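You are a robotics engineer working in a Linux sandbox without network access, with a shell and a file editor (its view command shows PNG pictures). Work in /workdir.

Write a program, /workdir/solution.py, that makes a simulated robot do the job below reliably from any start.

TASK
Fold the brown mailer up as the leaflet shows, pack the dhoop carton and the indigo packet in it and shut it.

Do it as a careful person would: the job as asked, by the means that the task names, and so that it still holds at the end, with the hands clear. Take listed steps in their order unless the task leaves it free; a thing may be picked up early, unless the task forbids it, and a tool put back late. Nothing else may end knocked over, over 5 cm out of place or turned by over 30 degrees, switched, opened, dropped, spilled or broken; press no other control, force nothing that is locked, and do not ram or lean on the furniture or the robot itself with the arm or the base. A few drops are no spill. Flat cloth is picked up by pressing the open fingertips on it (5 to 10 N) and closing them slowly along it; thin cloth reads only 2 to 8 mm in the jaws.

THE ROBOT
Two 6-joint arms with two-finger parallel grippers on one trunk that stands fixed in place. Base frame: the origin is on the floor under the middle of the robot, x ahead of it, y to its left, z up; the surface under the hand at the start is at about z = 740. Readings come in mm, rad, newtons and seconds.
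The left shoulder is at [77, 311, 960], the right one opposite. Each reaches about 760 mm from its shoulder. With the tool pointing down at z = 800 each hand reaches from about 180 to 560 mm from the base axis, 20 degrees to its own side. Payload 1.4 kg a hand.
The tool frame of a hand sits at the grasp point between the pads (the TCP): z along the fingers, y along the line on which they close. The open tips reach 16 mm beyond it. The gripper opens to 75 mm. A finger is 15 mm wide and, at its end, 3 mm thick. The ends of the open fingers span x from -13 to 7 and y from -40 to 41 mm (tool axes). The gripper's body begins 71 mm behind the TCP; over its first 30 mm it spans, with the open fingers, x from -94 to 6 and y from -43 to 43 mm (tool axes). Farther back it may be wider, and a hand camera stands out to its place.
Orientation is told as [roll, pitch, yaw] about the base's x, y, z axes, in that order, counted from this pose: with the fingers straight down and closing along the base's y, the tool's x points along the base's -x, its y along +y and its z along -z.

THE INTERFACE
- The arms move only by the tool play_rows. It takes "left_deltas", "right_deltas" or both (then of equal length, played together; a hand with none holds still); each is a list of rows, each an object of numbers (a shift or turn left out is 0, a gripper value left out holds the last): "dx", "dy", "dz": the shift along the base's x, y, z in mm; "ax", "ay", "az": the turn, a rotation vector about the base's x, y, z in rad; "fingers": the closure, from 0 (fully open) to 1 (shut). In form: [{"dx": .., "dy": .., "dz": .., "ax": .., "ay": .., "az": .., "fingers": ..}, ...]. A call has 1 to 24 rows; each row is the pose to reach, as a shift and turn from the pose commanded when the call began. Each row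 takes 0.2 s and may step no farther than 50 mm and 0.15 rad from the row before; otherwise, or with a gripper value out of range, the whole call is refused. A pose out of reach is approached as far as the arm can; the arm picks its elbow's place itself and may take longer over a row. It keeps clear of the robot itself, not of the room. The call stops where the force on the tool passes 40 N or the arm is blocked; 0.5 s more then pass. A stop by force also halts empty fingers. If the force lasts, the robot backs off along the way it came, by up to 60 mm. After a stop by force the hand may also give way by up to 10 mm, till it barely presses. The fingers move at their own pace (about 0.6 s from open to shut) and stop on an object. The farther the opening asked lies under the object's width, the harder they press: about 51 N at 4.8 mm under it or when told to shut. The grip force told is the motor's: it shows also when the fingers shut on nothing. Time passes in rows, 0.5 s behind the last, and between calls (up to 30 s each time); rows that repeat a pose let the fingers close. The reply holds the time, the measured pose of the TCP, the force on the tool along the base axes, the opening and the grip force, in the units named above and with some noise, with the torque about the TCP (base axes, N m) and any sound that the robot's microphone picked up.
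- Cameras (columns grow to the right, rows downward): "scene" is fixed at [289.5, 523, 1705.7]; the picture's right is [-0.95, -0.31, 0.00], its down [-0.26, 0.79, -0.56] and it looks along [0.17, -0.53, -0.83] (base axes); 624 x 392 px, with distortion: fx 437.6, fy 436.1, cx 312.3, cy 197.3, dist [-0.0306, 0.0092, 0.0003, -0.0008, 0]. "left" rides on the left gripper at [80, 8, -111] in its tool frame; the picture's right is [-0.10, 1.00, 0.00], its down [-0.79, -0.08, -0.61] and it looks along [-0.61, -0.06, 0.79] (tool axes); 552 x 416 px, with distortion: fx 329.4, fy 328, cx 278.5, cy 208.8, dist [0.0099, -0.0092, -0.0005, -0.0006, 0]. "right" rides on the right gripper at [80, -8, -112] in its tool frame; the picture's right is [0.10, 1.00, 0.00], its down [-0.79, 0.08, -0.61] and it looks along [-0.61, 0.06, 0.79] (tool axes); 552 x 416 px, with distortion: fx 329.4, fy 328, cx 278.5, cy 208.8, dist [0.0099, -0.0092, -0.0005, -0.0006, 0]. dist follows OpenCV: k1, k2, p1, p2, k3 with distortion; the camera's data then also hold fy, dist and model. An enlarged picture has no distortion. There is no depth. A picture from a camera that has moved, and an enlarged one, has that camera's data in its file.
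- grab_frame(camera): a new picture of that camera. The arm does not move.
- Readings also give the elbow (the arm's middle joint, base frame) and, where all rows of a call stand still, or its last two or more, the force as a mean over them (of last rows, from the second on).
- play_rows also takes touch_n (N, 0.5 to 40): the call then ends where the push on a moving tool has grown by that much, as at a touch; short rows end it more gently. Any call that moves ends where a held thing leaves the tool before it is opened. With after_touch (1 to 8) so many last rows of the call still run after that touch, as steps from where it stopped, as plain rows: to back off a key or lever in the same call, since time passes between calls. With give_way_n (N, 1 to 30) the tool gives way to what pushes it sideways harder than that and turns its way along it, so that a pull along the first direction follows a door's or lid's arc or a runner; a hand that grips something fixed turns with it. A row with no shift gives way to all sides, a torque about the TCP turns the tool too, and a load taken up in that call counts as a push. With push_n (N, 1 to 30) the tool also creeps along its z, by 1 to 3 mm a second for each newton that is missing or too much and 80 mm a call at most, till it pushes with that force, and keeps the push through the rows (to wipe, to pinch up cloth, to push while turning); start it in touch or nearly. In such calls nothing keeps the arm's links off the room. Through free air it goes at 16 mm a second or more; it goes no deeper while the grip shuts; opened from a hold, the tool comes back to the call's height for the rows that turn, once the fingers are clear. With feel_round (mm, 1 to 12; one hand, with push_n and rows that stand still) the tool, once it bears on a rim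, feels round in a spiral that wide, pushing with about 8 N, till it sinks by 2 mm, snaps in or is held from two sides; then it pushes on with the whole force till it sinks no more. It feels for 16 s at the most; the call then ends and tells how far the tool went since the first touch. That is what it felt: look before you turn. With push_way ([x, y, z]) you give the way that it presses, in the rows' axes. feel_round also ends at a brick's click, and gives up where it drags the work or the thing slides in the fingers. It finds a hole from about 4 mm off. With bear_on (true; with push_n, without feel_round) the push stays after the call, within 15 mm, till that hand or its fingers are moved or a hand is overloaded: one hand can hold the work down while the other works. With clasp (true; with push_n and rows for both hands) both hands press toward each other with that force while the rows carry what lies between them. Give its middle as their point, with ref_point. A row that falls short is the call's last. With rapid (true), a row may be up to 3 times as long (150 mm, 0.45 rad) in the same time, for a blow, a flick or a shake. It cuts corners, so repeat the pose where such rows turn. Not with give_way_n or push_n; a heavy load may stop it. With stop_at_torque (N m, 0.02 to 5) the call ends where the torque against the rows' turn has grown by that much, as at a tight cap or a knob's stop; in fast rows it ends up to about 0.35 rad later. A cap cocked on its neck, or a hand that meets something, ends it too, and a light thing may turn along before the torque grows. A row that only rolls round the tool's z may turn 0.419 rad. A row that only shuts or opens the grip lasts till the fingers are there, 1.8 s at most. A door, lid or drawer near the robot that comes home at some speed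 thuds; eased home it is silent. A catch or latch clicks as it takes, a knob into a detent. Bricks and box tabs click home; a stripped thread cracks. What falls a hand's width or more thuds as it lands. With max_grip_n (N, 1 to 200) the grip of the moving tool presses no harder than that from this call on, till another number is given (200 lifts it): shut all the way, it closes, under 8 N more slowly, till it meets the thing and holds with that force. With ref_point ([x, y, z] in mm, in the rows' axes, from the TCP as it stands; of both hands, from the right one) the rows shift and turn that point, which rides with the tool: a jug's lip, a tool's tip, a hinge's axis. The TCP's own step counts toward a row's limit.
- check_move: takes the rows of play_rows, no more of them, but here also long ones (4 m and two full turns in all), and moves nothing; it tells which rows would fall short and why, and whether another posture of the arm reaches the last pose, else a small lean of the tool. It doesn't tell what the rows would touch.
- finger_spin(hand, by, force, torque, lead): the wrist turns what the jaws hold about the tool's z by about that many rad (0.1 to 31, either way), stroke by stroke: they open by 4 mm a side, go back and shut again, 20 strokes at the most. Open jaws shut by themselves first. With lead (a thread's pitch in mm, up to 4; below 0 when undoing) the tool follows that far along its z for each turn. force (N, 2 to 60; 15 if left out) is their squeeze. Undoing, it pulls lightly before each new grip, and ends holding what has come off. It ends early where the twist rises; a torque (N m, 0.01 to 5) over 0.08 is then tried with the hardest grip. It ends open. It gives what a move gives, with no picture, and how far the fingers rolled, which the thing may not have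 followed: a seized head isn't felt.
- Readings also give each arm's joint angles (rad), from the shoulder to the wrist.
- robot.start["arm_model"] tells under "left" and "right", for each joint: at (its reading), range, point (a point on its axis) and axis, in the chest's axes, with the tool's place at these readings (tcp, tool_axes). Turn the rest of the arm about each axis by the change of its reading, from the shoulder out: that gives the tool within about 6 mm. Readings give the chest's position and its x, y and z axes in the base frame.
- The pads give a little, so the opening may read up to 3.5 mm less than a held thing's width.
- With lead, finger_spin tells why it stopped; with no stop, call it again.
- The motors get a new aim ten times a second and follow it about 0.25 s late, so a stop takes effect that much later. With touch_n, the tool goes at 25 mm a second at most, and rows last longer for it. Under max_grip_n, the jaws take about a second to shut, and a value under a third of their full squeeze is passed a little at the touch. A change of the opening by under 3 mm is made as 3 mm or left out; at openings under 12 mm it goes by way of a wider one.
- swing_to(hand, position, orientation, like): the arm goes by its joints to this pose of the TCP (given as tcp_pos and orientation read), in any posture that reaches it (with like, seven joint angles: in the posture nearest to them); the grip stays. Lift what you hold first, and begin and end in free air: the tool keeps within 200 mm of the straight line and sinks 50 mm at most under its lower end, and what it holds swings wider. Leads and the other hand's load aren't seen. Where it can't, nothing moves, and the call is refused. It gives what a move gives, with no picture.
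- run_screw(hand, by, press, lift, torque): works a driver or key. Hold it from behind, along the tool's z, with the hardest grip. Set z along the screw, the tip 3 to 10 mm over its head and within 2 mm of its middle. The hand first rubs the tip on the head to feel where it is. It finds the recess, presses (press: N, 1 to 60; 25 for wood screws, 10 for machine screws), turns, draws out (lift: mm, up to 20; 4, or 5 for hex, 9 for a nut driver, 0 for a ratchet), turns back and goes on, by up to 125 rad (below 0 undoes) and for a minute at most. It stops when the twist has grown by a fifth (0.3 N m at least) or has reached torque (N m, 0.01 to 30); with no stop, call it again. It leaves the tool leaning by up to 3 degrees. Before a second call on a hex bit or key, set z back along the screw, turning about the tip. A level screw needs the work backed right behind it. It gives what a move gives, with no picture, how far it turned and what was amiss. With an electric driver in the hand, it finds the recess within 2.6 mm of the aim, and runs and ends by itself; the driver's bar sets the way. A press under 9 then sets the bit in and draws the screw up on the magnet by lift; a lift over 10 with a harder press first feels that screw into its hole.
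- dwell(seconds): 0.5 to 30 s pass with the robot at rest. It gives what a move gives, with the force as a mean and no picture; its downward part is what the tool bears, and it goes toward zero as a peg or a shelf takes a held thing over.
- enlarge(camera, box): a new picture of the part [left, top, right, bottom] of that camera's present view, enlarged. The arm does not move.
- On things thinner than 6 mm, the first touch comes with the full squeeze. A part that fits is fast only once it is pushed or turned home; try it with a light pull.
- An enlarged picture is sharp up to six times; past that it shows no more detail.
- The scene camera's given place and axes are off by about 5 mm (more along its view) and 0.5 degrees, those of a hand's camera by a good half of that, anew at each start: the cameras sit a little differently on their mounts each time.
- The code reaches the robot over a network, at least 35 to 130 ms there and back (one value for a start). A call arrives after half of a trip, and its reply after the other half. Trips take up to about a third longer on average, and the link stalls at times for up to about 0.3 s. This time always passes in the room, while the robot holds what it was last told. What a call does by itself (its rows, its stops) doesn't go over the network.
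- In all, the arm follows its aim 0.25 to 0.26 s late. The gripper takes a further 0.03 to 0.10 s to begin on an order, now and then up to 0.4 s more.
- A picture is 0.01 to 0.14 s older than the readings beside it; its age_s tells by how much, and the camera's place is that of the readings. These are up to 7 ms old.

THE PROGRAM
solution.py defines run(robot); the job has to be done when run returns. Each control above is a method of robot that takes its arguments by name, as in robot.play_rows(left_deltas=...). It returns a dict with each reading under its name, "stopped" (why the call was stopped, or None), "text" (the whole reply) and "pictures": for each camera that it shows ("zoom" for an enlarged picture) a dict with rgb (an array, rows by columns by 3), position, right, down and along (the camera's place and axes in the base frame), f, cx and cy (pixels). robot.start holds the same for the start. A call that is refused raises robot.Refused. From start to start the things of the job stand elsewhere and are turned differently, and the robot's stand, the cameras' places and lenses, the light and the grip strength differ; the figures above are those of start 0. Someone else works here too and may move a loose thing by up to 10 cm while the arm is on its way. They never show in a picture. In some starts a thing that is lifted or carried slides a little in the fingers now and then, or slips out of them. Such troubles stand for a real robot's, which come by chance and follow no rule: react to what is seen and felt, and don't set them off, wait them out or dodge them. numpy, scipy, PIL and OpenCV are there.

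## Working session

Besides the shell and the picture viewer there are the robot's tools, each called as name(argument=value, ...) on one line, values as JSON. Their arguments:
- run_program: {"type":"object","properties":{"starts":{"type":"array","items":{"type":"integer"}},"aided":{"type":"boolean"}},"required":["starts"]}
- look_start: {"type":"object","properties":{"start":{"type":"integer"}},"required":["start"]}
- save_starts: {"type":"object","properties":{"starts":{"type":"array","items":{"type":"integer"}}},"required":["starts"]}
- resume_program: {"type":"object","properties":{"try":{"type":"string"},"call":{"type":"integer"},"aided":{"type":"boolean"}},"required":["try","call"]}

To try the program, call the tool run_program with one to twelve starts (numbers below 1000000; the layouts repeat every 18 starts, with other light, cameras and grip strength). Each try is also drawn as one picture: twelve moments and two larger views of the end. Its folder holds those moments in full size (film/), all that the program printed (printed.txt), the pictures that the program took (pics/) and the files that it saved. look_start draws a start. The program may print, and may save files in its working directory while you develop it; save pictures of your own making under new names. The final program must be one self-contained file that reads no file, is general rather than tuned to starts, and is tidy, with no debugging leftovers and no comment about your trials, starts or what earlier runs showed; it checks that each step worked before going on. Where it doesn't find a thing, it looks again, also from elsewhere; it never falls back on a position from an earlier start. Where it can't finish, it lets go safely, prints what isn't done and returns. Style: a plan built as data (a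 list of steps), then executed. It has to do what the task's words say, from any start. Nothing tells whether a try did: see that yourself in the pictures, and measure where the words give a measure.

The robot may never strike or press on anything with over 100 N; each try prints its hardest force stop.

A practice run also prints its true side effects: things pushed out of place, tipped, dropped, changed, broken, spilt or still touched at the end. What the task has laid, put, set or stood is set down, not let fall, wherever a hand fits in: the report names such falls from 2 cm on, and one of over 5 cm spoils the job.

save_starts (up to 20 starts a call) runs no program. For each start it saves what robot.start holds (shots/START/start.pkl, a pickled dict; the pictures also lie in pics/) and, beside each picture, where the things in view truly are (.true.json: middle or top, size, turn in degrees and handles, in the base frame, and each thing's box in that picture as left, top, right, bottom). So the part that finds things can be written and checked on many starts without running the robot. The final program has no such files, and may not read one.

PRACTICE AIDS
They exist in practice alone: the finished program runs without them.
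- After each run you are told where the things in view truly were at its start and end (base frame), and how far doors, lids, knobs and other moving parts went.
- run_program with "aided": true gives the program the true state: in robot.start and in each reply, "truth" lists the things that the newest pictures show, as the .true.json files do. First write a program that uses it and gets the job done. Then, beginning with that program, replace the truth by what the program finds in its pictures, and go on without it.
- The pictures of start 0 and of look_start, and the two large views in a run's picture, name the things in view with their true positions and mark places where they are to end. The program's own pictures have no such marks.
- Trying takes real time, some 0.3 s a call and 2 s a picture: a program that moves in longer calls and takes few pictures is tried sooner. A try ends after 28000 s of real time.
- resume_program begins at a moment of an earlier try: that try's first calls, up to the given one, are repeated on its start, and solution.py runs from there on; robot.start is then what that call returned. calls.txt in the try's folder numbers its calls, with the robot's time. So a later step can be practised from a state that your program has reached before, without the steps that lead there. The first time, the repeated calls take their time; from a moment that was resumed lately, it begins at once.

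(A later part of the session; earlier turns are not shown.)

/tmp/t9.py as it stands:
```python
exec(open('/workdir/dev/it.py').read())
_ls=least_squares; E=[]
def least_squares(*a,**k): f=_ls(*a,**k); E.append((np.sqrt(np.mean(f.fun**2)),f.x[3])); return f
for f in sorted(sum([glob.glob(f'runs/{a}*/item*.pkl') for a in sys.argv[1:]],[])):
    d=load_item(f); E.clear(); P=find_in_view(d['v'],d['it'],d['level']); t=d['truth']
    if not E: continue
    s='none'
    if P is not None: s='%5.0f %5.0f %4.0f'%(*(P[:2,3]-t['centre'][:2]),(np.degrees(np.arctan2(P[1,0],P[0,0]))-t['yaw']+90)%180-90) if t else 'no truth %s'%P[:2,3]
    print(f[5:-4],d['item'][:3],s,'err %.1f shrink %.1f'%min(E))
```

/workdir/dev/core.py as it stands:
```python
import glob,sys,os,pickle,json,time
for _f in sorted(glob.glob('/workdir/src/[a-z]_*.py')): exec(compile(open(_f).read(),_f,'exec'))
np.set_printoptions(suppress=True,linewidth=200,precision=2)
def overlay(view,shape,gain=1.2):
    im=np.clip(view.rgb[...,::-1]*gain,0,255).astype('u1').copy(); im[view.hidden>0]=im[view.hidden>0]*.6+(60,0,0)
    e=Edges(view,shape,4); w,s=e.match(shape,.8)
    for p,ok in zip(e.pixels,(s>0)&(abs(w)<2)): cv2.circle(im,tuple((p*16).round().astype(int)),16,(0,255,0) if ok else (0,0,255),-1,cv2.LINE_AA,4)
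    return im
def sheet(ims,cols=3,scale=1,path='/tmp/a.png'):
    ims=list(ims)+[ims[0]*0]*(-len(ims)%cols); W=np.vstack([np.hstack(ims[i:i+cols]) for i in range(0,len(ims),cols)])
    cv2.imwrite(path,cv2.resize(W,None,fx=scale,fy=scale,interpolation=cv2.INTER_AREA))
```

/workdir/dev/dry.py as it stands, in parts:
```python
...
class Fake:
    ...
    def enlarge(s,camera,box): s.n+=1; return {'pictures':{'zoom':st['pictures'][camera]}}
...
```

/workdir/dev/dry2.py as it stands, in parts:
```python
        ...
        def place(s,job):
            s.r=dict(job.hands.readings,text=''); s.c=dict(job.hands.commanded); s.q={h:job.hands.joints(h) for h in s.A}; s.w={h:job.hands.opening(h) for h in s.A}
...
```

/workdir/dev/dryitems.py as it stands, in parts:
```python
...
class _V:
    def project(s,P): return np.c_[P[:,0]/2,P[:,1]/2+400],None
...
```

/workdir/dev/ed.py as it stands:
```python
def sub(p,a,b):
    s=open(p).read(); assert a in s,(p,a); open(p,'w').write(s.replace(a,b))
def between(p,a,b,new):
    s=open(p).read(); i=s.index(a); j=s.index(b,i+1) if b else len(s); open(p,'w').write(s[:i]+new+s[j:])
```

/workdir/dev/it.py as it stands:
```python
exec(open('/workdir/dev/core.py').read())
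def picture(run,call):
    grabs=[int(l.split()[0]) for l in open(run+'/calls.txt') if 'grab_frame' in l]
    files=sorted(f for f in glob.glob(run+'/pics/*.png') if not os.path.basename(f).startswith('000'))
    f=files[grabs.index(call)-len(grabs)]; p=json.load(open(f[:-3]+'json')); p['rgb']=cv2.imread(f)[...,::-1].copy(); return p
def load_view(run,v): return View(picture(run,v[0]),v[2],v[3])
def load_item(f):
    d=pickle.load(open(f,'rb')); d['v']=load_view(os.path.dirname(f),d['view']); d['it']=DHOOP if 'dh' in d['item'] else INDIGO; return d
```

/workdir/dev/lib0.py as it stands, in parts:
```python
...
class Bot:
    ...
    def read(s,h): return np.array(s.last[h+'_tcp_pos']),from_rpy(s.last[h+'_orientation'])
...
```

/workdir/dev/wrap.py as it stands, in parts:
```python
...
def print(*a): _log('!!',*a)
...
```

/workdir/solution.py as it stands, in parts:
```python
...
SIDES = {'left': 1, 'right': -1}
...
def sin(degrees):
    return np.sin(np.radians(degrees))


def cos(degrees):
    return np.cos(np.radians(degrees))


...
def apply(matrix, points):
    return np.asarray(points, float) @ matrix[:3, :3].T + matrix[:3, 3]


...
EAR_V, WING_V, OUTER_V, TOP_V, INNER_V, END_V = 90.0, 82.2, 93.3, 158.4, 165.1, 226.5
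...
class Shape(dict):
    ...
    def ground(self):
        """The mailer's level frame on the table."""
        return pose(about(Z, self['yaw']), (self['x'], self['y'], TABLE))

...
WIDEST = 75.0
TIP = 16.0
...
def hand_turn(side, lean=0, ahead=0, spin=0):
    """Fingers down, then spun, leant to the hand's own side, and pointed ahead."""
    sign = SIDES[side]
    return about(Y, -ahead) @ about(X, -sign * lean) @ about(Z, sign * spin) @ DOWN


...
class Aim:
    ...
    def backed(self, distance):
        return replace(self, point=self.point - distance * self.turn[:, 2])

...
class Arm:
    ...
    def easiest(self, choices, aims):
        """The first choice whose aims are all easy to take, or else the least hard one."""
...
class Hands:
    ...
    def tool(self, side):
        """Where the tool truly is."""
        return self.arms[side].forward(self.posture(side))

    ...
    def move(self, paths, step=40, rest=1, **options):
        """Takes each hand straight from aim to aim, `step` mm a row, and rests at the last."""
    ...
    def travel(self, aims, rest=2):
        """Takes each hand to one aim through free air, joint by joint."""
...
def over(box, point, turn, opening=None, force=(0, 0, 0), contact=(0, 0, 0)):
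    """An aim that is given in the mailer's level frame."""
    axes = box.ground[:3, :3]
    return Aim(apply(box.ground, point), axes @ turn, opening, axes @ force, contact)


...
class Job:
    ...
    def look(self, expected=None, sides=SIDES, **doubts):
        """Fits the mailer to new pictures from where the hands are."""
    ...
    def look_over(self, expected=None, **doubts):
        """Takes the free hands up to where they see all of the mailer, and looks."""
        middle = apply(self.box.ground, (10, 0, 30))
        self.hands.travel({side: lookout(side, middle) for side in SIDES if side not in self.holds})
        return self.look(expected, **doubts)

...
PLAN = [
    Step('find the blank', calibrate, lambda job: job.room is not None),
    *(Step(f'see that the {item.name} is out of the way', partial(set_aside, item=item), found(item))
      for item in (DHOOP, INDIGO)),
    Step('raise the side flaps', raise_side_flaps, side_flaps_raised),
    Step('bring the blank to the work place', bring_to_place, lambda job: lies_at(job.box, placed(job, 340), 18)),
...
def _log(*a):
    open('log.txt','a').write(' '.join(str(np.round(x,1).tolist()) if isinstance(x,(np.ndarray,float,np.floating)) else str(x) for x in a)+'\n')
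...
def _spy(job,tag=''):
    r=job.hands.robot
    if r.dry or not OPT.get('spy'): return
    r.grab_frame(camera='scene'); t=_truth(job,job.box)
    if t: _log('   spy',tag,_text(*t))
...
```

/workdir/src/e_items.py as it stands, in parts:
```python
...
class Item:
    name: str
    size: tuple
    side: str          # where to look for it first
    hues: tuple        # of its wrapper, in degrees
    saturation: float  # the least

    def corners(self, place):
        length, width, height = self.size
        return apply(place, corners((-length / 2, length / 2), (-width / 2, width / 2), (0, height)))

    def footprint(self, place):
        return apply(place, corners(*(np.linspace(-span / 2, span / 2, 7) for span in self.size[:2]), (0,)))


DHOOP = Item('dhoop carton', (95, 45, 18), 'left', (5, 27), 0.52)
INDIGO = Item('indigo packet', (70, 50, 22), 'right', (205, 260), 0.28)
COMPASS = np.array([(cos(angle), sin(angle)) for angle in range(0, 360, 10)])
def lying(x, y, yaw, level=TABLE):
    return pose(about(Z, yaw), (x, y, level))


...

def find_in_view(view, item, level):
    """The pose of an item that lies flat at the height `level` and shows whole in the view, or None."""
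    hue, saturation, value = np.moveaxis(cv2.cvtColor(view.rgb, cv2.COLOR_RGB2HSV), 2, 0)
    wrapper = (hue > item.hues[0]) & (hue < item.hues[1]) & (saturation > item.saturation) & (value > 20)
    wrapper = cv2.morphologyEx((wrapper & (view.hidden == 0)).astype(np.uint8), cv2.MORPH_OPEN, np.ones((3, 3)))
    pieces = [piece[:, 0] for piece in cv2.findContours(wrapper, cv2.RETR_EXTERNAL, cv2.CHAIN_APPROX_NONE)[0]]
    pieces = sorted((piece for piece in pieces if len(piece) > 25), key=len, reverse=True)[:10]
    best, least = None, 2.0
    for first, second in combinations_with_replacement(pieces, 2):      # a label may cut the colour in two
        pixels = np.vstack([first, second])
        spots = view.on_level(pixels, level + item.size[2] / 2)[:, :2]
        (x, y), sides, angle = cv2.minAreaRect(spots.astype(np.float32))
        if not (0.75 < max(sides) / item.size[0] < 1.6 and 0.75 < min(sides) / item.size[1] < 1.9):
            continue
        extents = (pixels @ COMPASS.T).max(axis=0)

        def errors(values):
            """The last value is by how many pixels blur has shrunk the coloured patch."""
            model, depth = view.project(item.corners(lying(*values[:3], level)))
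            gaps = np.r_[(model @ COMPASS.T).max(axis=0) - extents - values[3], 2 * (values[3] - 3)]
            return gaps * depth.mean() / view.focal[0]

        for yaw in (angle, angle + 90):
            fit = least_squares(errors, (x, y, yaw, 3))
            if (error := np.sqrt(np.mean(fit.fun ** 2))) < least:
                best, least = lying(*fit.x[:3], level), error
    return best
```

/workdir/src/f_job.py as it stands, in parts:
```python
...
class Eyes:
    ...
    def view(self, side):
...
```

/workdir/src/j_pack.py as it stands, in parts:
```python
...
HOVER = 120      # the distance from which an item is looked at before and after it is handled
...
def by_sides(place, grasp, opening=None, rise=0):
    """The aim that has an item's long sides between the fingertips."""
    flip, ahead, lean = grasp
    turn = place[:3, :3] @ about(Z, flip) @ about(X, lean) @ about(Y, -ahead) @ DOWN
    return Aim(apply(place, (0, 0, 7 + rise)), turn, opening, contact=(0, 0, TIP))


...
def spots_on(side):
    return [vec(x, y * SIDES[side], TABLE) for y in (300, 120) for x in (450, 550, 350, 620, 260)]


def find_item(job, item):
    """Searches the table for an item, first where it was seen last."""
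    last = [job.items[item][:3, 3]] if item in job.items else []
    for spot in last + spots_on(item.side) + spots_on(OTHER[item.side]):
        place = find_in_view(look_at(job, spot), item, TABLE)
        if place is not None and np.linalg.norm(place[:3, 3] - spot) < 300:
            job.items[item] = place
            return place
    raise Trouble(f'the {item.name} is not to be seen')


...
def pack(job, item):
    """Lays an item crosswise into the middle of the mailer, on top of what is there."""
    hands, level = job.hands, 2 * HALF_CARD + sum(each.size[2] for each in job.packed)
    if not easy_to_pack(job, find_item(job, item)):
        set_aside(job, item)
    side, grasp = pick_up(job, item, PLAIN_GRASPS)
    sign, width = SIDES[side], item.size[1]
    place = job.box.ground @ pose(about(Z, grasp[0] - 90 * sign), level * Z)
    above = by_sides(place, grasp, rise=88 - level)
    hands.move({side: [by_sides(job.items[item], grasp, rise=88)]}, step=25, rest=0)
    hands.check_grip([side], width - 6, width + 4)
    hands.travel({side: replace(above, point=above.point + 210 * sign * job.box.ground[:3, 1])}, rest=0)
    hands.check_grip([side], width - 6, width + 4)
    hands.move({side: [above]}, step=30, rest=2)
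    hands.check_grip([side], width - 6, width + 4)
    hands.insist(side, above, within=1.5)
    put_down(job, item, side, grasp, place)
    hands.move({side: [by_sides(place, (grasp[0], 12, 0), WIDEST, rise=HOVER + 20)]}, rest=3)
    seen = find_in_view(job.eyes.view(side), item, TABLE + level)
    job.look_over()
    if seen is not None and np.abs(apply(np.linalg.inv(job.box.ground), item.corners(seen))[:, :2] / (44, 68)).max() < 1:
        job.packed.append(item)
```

```bash
cd /workdir; cat > /tmp/t8.py <<'E'
exec(open('/workdir/dev/it.py').read())
ims=[]
for f in sys.argv[1:]:
    d=load_item(glob.glob(f'runs/{f.replace(":","/item*")}.pkl')[0]); v=d['v']; it=d['it']; t=d['truth']
    h,s,va=np.moveaxis(cv2.cvtColor(v.rgb,cv2.COLOR_RGB2HSV),2,0); m=(h>it.hues[0])&(h<it.hues[1])&(s>it.saturation)
    a=v.rgb[...,::-1].clip(0,255).astype('u1').copy(); a[v.hidden>0]//=3; b=a.copy(); b[m]=(0,255,0)
    x,y=200,50
    if t:
        P=v.project(it.corners(lying(*t['centre'][:2],t['yaw'])))[0]; x,y=(P.mean(0)-90).astype(int).clip(0,(372,236))
    z=np.vstack([cv2.resize(k[y:y+180,x:x+180],(208,208)) for k in (a,b)]); ims.append(np.hstack([a,z]))
sheet(ims,3,.66)
E
python3 /tmp/t8.py 062_start3:042 062_start3:044 062_start3:046 062_start9:044 062_start9:048 062_start5:040 062_start16:040 062_start0:312 062_start0:342; python3 /tmp/t9.py 062_start3 062_start9 062_start0 | grep -v "err [1-9][0-9]" | head -30
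```

```text
062_start0/item0040 dho    10   -11   -2 err 0.8 shrink 3.6
062_start0/item0048 dho    12   -11   -2 err 0.7 shrink 3.2
062_start0/item0059 dho    12   -14   -1 err 0.7 shrink 3.5
062_start0/item0061 ind    -5   -21   -1 err 0.5 shrink 2.9
062_start0/item0069 ind    -0   -20   -1 err 0.6 shrink 3.6
062_start0/item0082 ind    -2   -19   -2 err 0.7 shrink 3.2
062_start0/item0296 dho    12   -14   -1 err 0.8 shrink 3.4
062_start0/item0298 dho    15   -16   -2 err 0.7 shrink 3.2
062_start0/item0314 dho none err 7.2 shrink 5.0
062_start0/item0326 dho     8   -13   -1 err 1.0 shrink 0.6
062_start0/item0328 dho     5   -14   -2 err 0.7 shrink 0.6
062_start0/item0356 dho     9   -14   -2 err 1.1 shrink 1.0
062_start0/item0358 dho     5   -14   -1 err 0.7 shrink 0.6
062_start3/item0042 dho none err 2.3 shrink 3.8
062_start3/item0044 dho none err 5.6 shrink -9.3
062_start3/item0046 dho none err 4.1 shrink 7.5
062_start3/item0048 dho none err 3.1 shrink 1.4
062_start3/item0052 dho none err 7.5 shrink 6.4
062_start3/item0089 dho none err 2.5 shrink 4.2
062_start3/item0091 dho none err 5.7 shrink -9.6
062_start3/item0093 dho none err 3.9 shrink 7.2
062_start3/item0097 dho none err 8.1 shrink 5.4
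062_start3/item0099 dho none err 7.7 shrink 6.8
062_start3/item0136 dho none err 2.9 shrink 4.4
062_start3/item0138 dho none err 5.8 shrink -9.6
062_start3/item0140 dho none err 4.0 shrink 6.9
062_start3/item0142 dho none err 3.4 shrink 1.5
062_start3/item0144 dho none err 7.6 shrink 5.1
062_start3/item0146 dho none err 7.3 shrink 6.7
062_start9/item0044 dho none err 2.9 shrink 2.6Traceback (most recent call last):
  File "/tmp/t8.py", line 4, in <module>
    d=load_item(glob.glob(f'runs/{f.replace(":","/item*")}.pkl')[0]); v=d['v']; it=d['it']; t=d['truth']
                ~~~~~~~~~~~~~~~~~~~~~~~~~~~~~~~~~~~~~~~~~~~~~~~~^^^
IndexError: list index out of range
```

View /tmp/a.png

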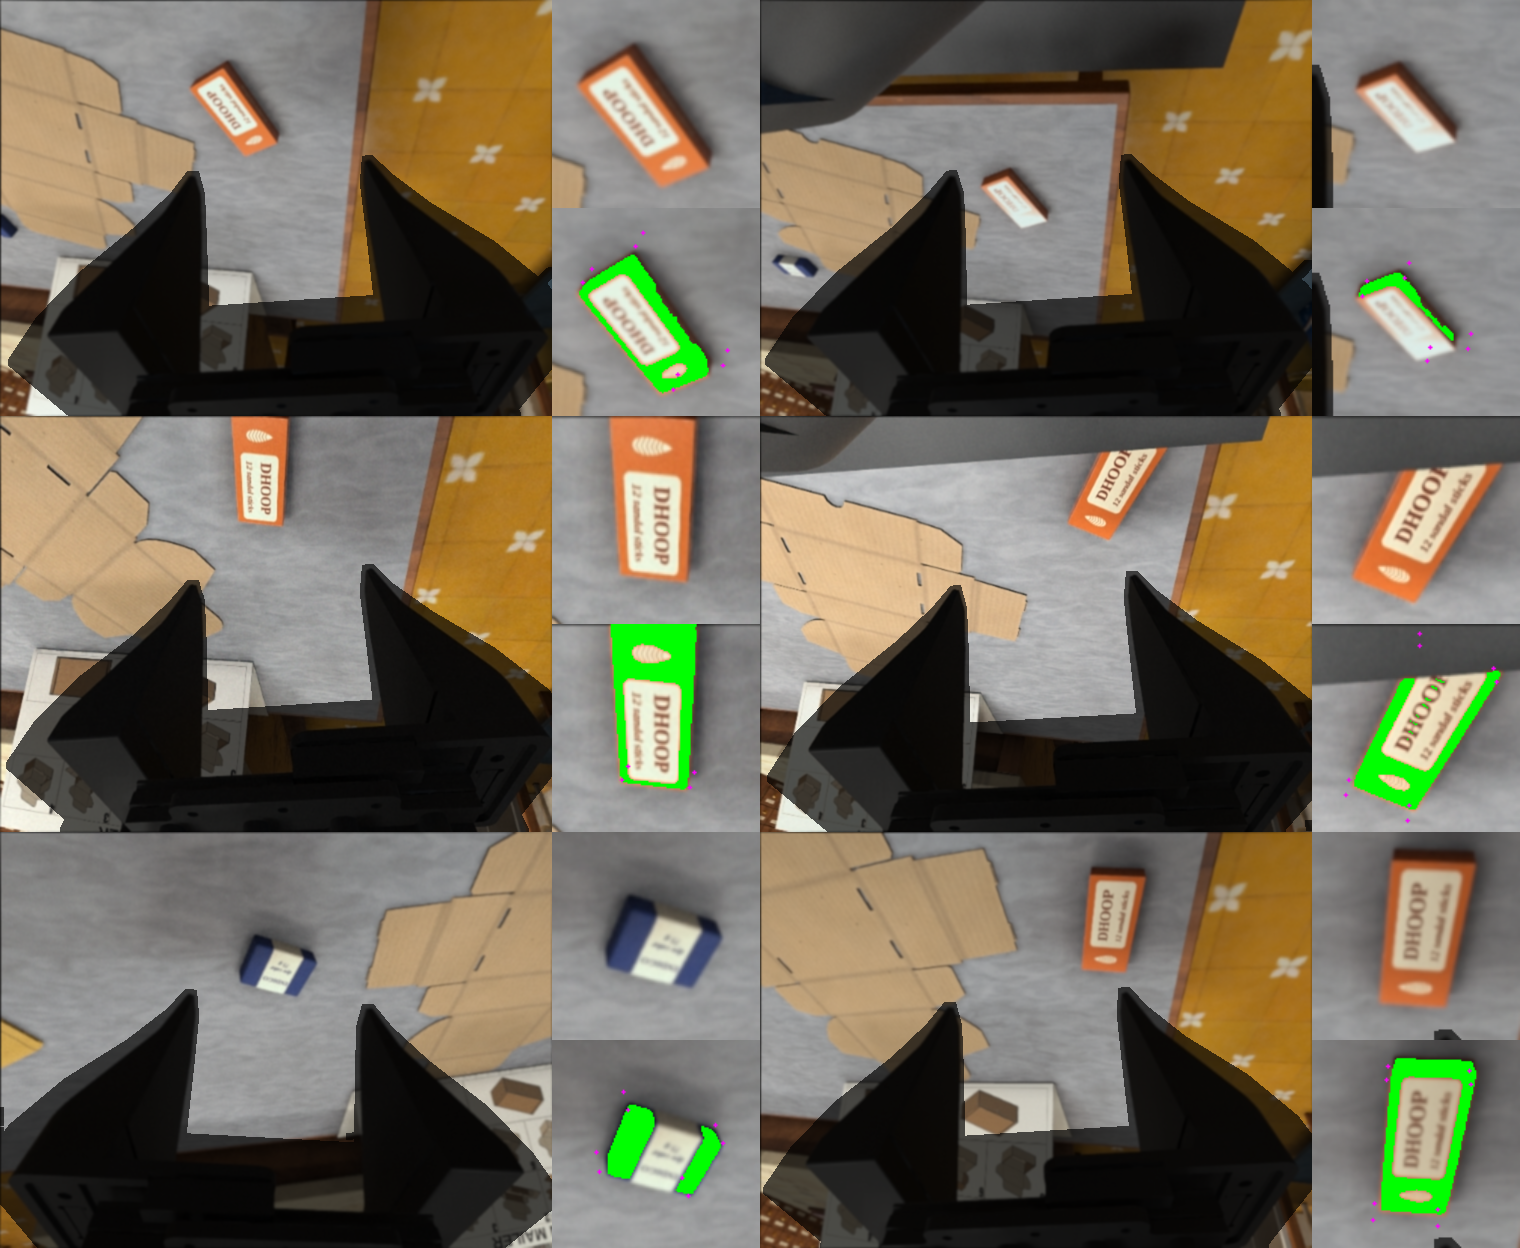

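```bash
cd /workdir; rm /tmp/a.png; python3 /tmp/t8.py 062_start3:042 062_start3:044 062_start3:046 062_start9:044 062_start9:048 062_start5:040 062_start16:040 062_start0:314 062_start0:344 && echo ok
```

```text
ok
```

View /tmp/a.png

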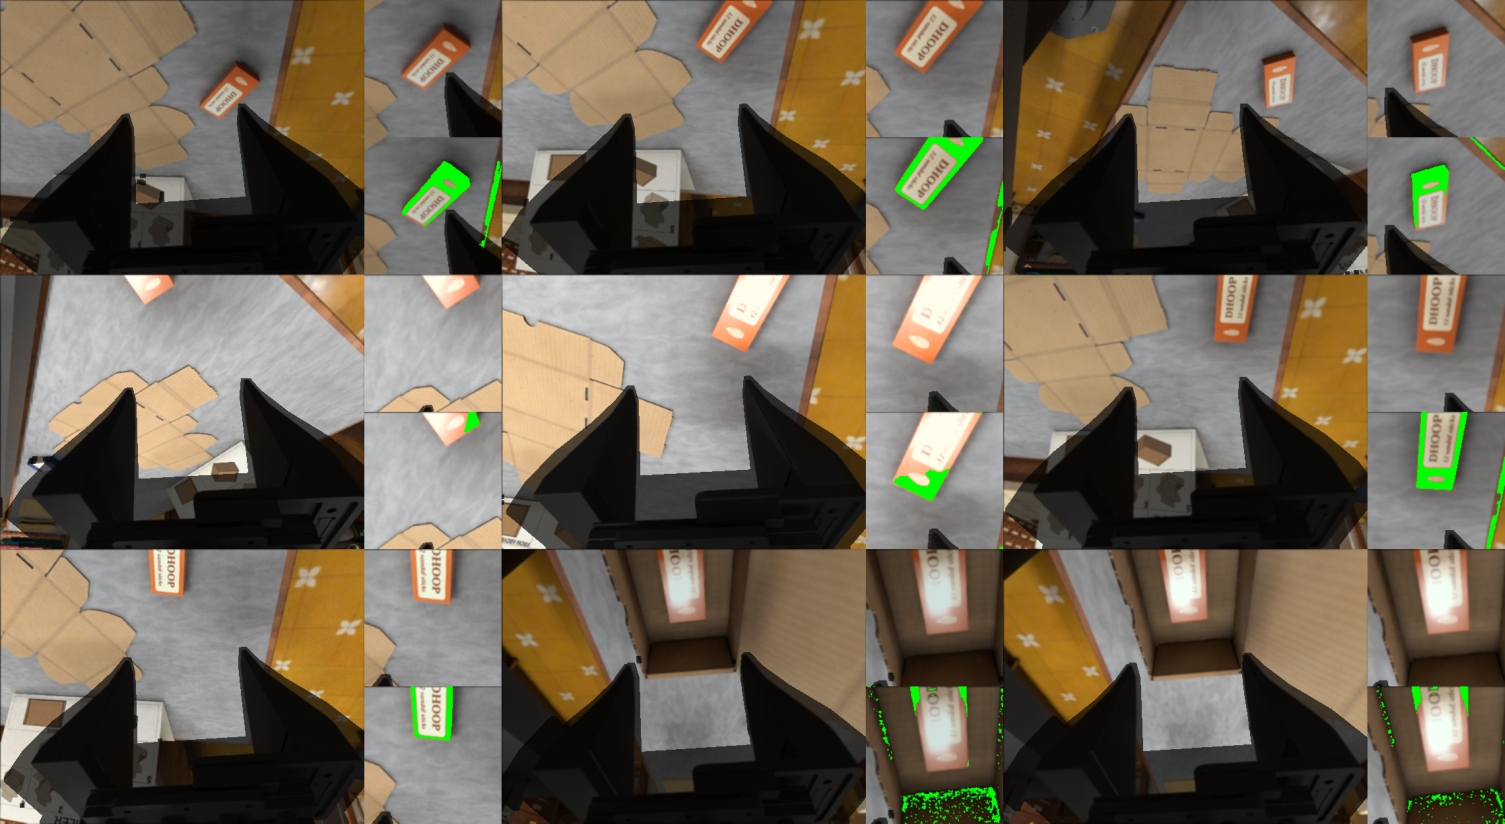

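```bash
cd /workdir; cat > /tmp/t11.py <<'E'
exec(open('/workdir/dev/it.py').read())
for f,pts in (('062_start9/item0048',[(352,75),(330,80),(340,45),(372,62),(392,20),(358,12),(100,120),(420,100)]),('062_start0/item0314',[(285,95),(262,60),(303,50),(300,10),(230,80),(280,160),(450,100),(335,60)]),('062_start3/item0046',[(440,120),(432,160),(402,150),(420,100),(270,140)])):
    v=load_item(f'runs/{f}.pkl')['v']; H=cv2.cvtColor(v.rgb,cv2.COLOR_RGB2HSV); print([('%.0f %.2f %.0f'%tuple(H[y,x])) for x,y in pts])
E
python3 /tmp/t11.py; python3 - <<'E'
import sys; sys.path.insert(0,'/workdir/dev')
from ed import *
p='/workdir/src/e_items.py'
between(p,"def find_in_view","        spots = view.on_level",'''def wrapper_outlines(view, item):
    """Patches of an item's colour. Glare may bleach it, and a label may cut it in two."""
    hue, saturation, value = np.moveaxis(cv2.cvtColor(view.rgb, cv2.COLOR_RGB2HSV), 2, 0)
    for least, (first_hue, last_hue) in item.colours:
        mask = (hue > first_hue) & (hue < last_hue) & (saturation > least) & (value > 20) & (view.hidden == 0)
        mask = cv2.morphologyEx(mask.astype(np.uint8), cv2.MORPH_OPEN, np.ones((3, 3)))
        pieces = [piece[:, 0] for piece in cv2.findContours(mask, cv2.RETR_EXTERNAL, cv2.CHAIN_APPROX_NONE)[0]]
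        pieces = sorted((piece for piece in pieces if len(piece) > 25), key=len, reverse=True)[:10]
        yield from map(np.vstack, combinations_with_replacement(pieces, 2))


def find_in_view(view, item, level):
    """The pose of an item that lies flat at the height `level` and shows whole in the view, or None."""
    best, least = None, 2.0
    for pixels in wrapper_outlines(view, item):
''')
sub(p,"2 * (values[3] - 3)]","2 * (values[3] - 2.5)]")
sub(p,"    hues: tuple        # of its wrapper, in degrees\n    saturation: float  # the least\n","    colours: tuple     # of its wrapper, strong and bleached: the least saturation, and the range of hues\n")
sub(p,"(5, 27), 0.52)","((0.52, (5, 27)), (0.35, (5, 25)), (0.16, (2, 24))))")
sub(p,"(205, 260), 0.28)","((0.28, (205, 260)), (0.15, (212, 260))))")
E
python3 /tmp/t9.py 062 061| grep -v "none err [4-9]\|none err [1-9][0-9]" | cut -c5- | paste - - | column -t | cut -c1-170
```

```text
['19 0.46 272', '20 0.49 271', '22 0.34 242', '33 0.12 268', '33 0.12 268', '28 0.19 276', '33 0.36 236', '224 0.01 164']
['32 0.19 192', '157 0.07 224', '16 0.33 178', '16 0.55 148', '30 0.42 82', '28 0.68 45', '32 0.38 135', '31 0.39 83']
['19 0.39 159', '346 0.00 125', '21 0.45 195', '23 0.52 198', '33 0.38 159']bash: column: command not found
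```

```bash
cd /workdir; python3 /tmp/t9.py 062 061| grep -v "none err [4-9]\|none err [1-9][0-9]" | sed 's/_start/s/; s/\/item0/:/; s/ err//; s/ shrink//; s/  */ /g' | paste - - - 
```

```text
061s0:040 dho 9 -10 -2 0.6 2.4	061s0:042 dho none 3.6 4.0	061s0:046 dho none 2.1 3.6
061s0:054 dho none 3.6 3.4	061s0:058 dho 16 -11 -2 0.9 1.4	061s16:040 dho 6 -3 0 1.1 3.4
061s16:042 dho none 2.1 2.4	061s16:048 dho none 3.1 4.5	061s5:040 dho -6 4 1 0.7 2.7
061s5:042 ind 4 4 2 0.6 2.7	061s5:044 ind 1 2 2 0.7 2.6	061s5:046 ind none 3.3 6.2
061s5:048 ind 6 5 2 0.7 3.0	061s5:050 ind none 2.6 4.2	061s5:060 ind 5 4 1 0.6 2.4
061s9:040 dho none 2.6 2.6	061s9:046 dho none 3.3 4.8	062s0:040 dho 10 -11 -2 0.8 2.4
062s0:048 dho 13 -11 -2 0.7 3.1	062s0:059 dho 12 -14 -1 0.6 2.3	062s0:061 ind -5 -21 -1 0.6 2.9
062s0:069 ind -0 -20 -1 0.6 2.8	062s0:082 ind -2 -19 -2 0.7 2.5	062s0:296 dho 12 -14 -2 0.6 2.2
062s0:298 dho 15 -16 -2 0.7 2.3	062s0:314 dho none 3.6 10.2	062s0:326 dho 8 -14 -1 0.9 0.8
062s0:328 dho 5 -14 -2 0.6 0.5	062s0:344 dho none 3.6 10.3	062s0:356 dho 9 -14 -2 1.0 1.0
062s0:358 dho 5 -14 -1 0.6 0.5	062s11:040 dho -3 -2 -2 0.5 2.5	062s11:048 dho 2 -6 -3 0.5 2.6
062s11:050 dho -1 -4 -1 0.8 2.0	062s11:062 dho -1 -5 -2 0.7 2.7	062s11:064 ind -12 -13 -2 0.8 2.0
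062s16:042 dho 534 -23 8 1.1 3.1	062s16:044 dho 2 1 -0 0.6 1.8	062s16:052 dho 3 -1 -1 0.5 2.3
062s16:063 dho 2 -1 0 0.5 2.7	062s16:065 ind -3 -4 0 0.7 2.8	062s16:073 ind -3 -2 1 0.7 3.3
062s16:085 ind -4 -5 -0 0.7 3.1	062s3:042 dho -20 2 0 0.6 1.7	062s3:046 dho -22 4 0 0.7 1.1
062s3:048 dho none 2.8 5.3	062s3:074 dho none 3.6 6.0	062s3:076 dho none 3.9 4.8
062s3:089 dho -20 4 1 0.6 1.7	062s3:093 dho -22 4 0 0.7 1.2	062s3:095 dho none 2.1 3.1
062s3:111 dho none 3.8 1.7	062s3:115 dho none 2.0 4.4	062s3:123 dho none 3.7 4.7
062s3:136 dho -20 4 0 0.6 1.7	062s3:140 dho -22 4 0 0.7 1.1	062s3:142 dho none 2.9 3.8
062s3:158 dho none 3.7 4.5	062s5:040 dho none 2.8 6.0	062s5:042 dho 530 -80 8 1.2 3.2
062s5:044 dho -7 6 2 0.6 2.2	062s5:046 ind 6 4 2 0.6 2.7	062s5:054 ind 6 4 2 0.8 3.5
062s5:065 ind 7 3 1 0.7 2.8	062s9:044 dho none 2.9 2.5	062s9:046 dho none 2.7 4.0
062s9:054 dho none 2.2 3.2	062s9:056 dho none 3.3 5.7	062s9:076 dho none 3.5 3.6
062s9:134 dho none 3.8 2.9	062s9:144 dho none 3.3 4.4	062s9:168 dho none 3.7 5.8
```

```bash
cd /workdir; python3 - <<'E'
import sys; sys.path.insert(0,'dev')
from ed import *
sub('src/e_items.py',"None, 2.0","None, 1.6")
p='src/j_pack.py'
sub(p,"np.linalg.norm(place[:3, 3] - spot) < 300","(np.abs(place[:3, 3] - spot) < (130, 300, 50)).all()")
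sub(p,"for x in (450, 550, 350, 620, 260)]","for x in (450, 520, 380, 590, 310, 240)]")
sub(p,"by_sides(place, (grasp[0], 12, 0), WIDEST, rise=HOVER + 20)","by_sides(place, (grasp[0], 12, 0), WIDEST).backed(HOVER + 20)")
E
cat > dev/x2.py <<'E'
def _exp(job):
    hands, root, top = job.hands, 161, 80
    length = END_V - root
    def tip(side, ahead, out, height, lean=15, inward=0, down=0):
        sign = SIDES[side]
        return over(job.box, (0, sign * out, height), hand_turn(side, lean, ahead), WIDEST,(0, -sign * inward, -down), (0, 38 * sign, TIP))
    def tips(path): return {side: [tip(side, aheads[side], *each) for each in path] for side in SIDES}
    def on_arc(angle, force=9):
        slant = angle - min(angle / 2, 20)
        return root + length * cos(angle), length * sin(angle), 15 + angle / 5, force * cos(slant), force * sin(slant)
    def show(tag,pics=False):
        _log(tag,*[x for h in SIDES for x in (h[0],apply(np.linalg.inv(job.box.ground)@hands.tool(h),(0,38*SIDES[h],TIP)),'F',job.box.ground[:3,:3].T@hands.readings[h+'_ft_force'])])
        if pics:
            for h in SIDES: hands.robot.enlarge(camera=h,box=[322,110,422,200] if h=='left' else [135,110,235,200])
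    job.look_over()
    hover, beside, away = (END_V + 14, 80), (END_V + 14, 8), (END_V + 15, 110, 20)
    aheads = {side: hands.arms[side].easiest((0, 10, -10, 20, -20), lambda ahead: [tip(side, ahead, *each) for each in (beside, on_arc(top), away)]) for side in SIDES}
    _log(aheads)
    hands.travel({side: tip(side, aheads[side], *hover) for side in SIDES}); job.look()
    hands.move(tips([hover, beside]), rest=2); show('beside')
    for k,p in enumerate([(END_V + 12, 0, 15, 0, 4), (END_V, 0, 15, 2, 4), (END_V, 0, 15, 5, 4), (END_V, 0, 15, 9, 4)]): hands.move(tips([p]), step=8,rest=2); show(str(p),k in(0,1,3))
    for a in (1,3,5,8,12,20,30): hands.move(tips([on_arc(a)]), step=16,rest=2); show(a,a in (3,8)); _spy(job)
    raise _Stop
PLAN[3].act=_exp
E
./b "runs/062_start16:raise the side" spy=1; cat dev/x2.py >> solution.py
```

```text
resume runs/062_start16 85 raise the side flaps
```

resume_program(try="runs/062_start16", call=85, aided=true)

```text
start 16: the program ran to its end; ended at 137 s after 0 calls; force stops 0; side effects: none; picture: runs/063_start16/film.png
truly, at the start (base frame, mm): brown mailer middle [361.0, -9.0, 741.0], turned -59.0 degrees; dhoop carton middle [348.0, 294.0, 749.0], turned -9.0 degrees; brown mailer inside top [364.0, -7.0, 743.0], turned -59.0 degrees; indigo packet middle [407.0, -253.0, 751.0], turned -74.0 degrees; brown mailer left outer wall middle [296.0, 99.0, 741.0], turned to -0.0 degrees (shut 90.0, open 0.0); brown mailer left wall top middle [277.0, 130.0, 741.0], turned to 0.0 degrees (shut 90.0, open 0.0); brown mailer left back ear middle [377.0, 135.0, 741.0], turned to 0.0 degrees (shut 90.0, open 0.0); brown mailer left inner wall middle [259.0, 160.0, 741.0], turned to 0.0 degrees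 (shut 90.0, open 0.0); brown mailer left front ear middle [227.0, 44.0, 741.0], turned to -0.0 degrees (shut 90.0, open 0.0); brown mailer back wall middle [437.0, 37.0, 741.0], turned to -0.0 degrees (shut 90.0, open 0.0); brown mailer left lid wing middle [458.0, 173.0, 741.0], turned to 0.0 degrees (shut 90.0, open 0.0); brown mailer front wall middle [285.0, -55.0, 741.0], turned to 0.0 degrees (shut 90.0, open 0.0); brown mailer lid middle [512.0, 82.0, 741.0], turned to -0.0 degrees (shut 90.0, open 0.0); brown mailer right back ear middle [496.0, -62.0, 741.0], turned to 0.0 degrees (shut 90.0, open 0.0); brown mailer right outer wall middle [426.0, -117.0, 741.0], turned to -0.0 degrees (shut 90.0, open 0.0); brown mailer right front ear middle [345.0, -153.0, 741.0], turned to -0.0 degrees (shut 90.0, open 0.0)
truly, at the end (base frame, mm): brown mailer middle [361.0, -9.0, 741.0], turned -59.0 degrees; dhoop carton middle [388.0, 357.0, 749.0], turned -9.0 degrees; brown mailer inside top [364.0, -7.0, 743.0], turned -59.0 degrees; indigo packet middle [497.0, -332.0, 751.0], turned -74.0 degrees; brown mailer right inner wall middle [463.0, -178.0, 741.0], turned to 0.0 degrees (shut 90.0, open 0.0); brown mailer right wall top middle [445.0, -148.0, 741.0], turned to 0.0 degrees (shut 90.0, open 0.0); brown mailer right front ear middle [345.0, -153.0, 741.0], turned to -0.0 degrees (shut 90.0, open 0.0); brown mailer left inner wall middle [259.0, 160.0, 741.0], turned to 0.0 degrees (shut 90.0, open 0.0); brown mailer right outer wall middle [426.0, -117.0, 741.0], turned to -0.0 degrees (shut 90.0, open 0.0); brown mailer left lid wing middle [458.0, 173.0, 741.0], turned to 0.0 degrees (shut 90.0, open 0.0); brown mailer left back ear middle [377.0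, 135.0, 741.0], turned to 0.0 degrees (shut 90.0, open 0.0); brown mailer left wall top middle [277.0, 130.0, 741.0], turned to 0.0 degrees (shut 90.0, open 0.0); brown mailer left outer wall middle [296.0, 99.0, 741.0], turned to -0.0 degrees (shut 90.0, open 0.0); brown mailer right back ear middle [496.0, -62.0, 741.0], turned to 0.0 degrees (shut 90.0, open 0.0); brown mailer front wall middle [285.0, -55.0, 741.0], turned to 0.0 degrees (shut 90.0, open 0.0); brown mailer lid middle [512.0, 82.0, 741.0], turned to -0.0 degrees (shut 90.0, open 0.0)
truly, parts that move: brown mailer left outer wall turns from 90 (shut) to 0 (open) degrees: -0 at the start, -0 to -0 on the way, -0 at the end; brown mailer left wall top turns from 90 (shut) to 0 (open) degrees: 0 at the start, 0 to 0 on the way, 0 at the end; brown mailer left back ear turns from 90 (shut) to 0 (open) degrees: 0 at the start, 0 to 0 on the way, 0 at the end; brown mailer left inner wall turns from 90 (shut) to 0 (open) degrees: 0 at the start, 0 to 0 on the way, 0 at the end; brown mailer left front ear turns from 90 (shut) to 0 (open) degrees: -0 at the start, -0 to -0 on the way, -0 at the end; brown mailer back wall turns from 90 (shut) to 0 (open) degrees: -0 at the start, -0 to -0 on the way, -0 at the end; brown mailer left lid wing turns from 90 (shut) to 0 (open) degrees: 0 at the start, 0 to 0 on the way, 0 at the end; brown mailer front wall turns from 90 (shut) to 0 (open) degrees: 0 at the start, 0 to 0 on the way, 0 at the end
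CRASH
```

```bash
cd /workdir; ./lg
```

```text
### runs/063_start16
CRASH AttributeError("'Item' object has no attribute 'colours'") __hash__:25 < Job:1876 < run:1766 < run:1883
end real 0
```

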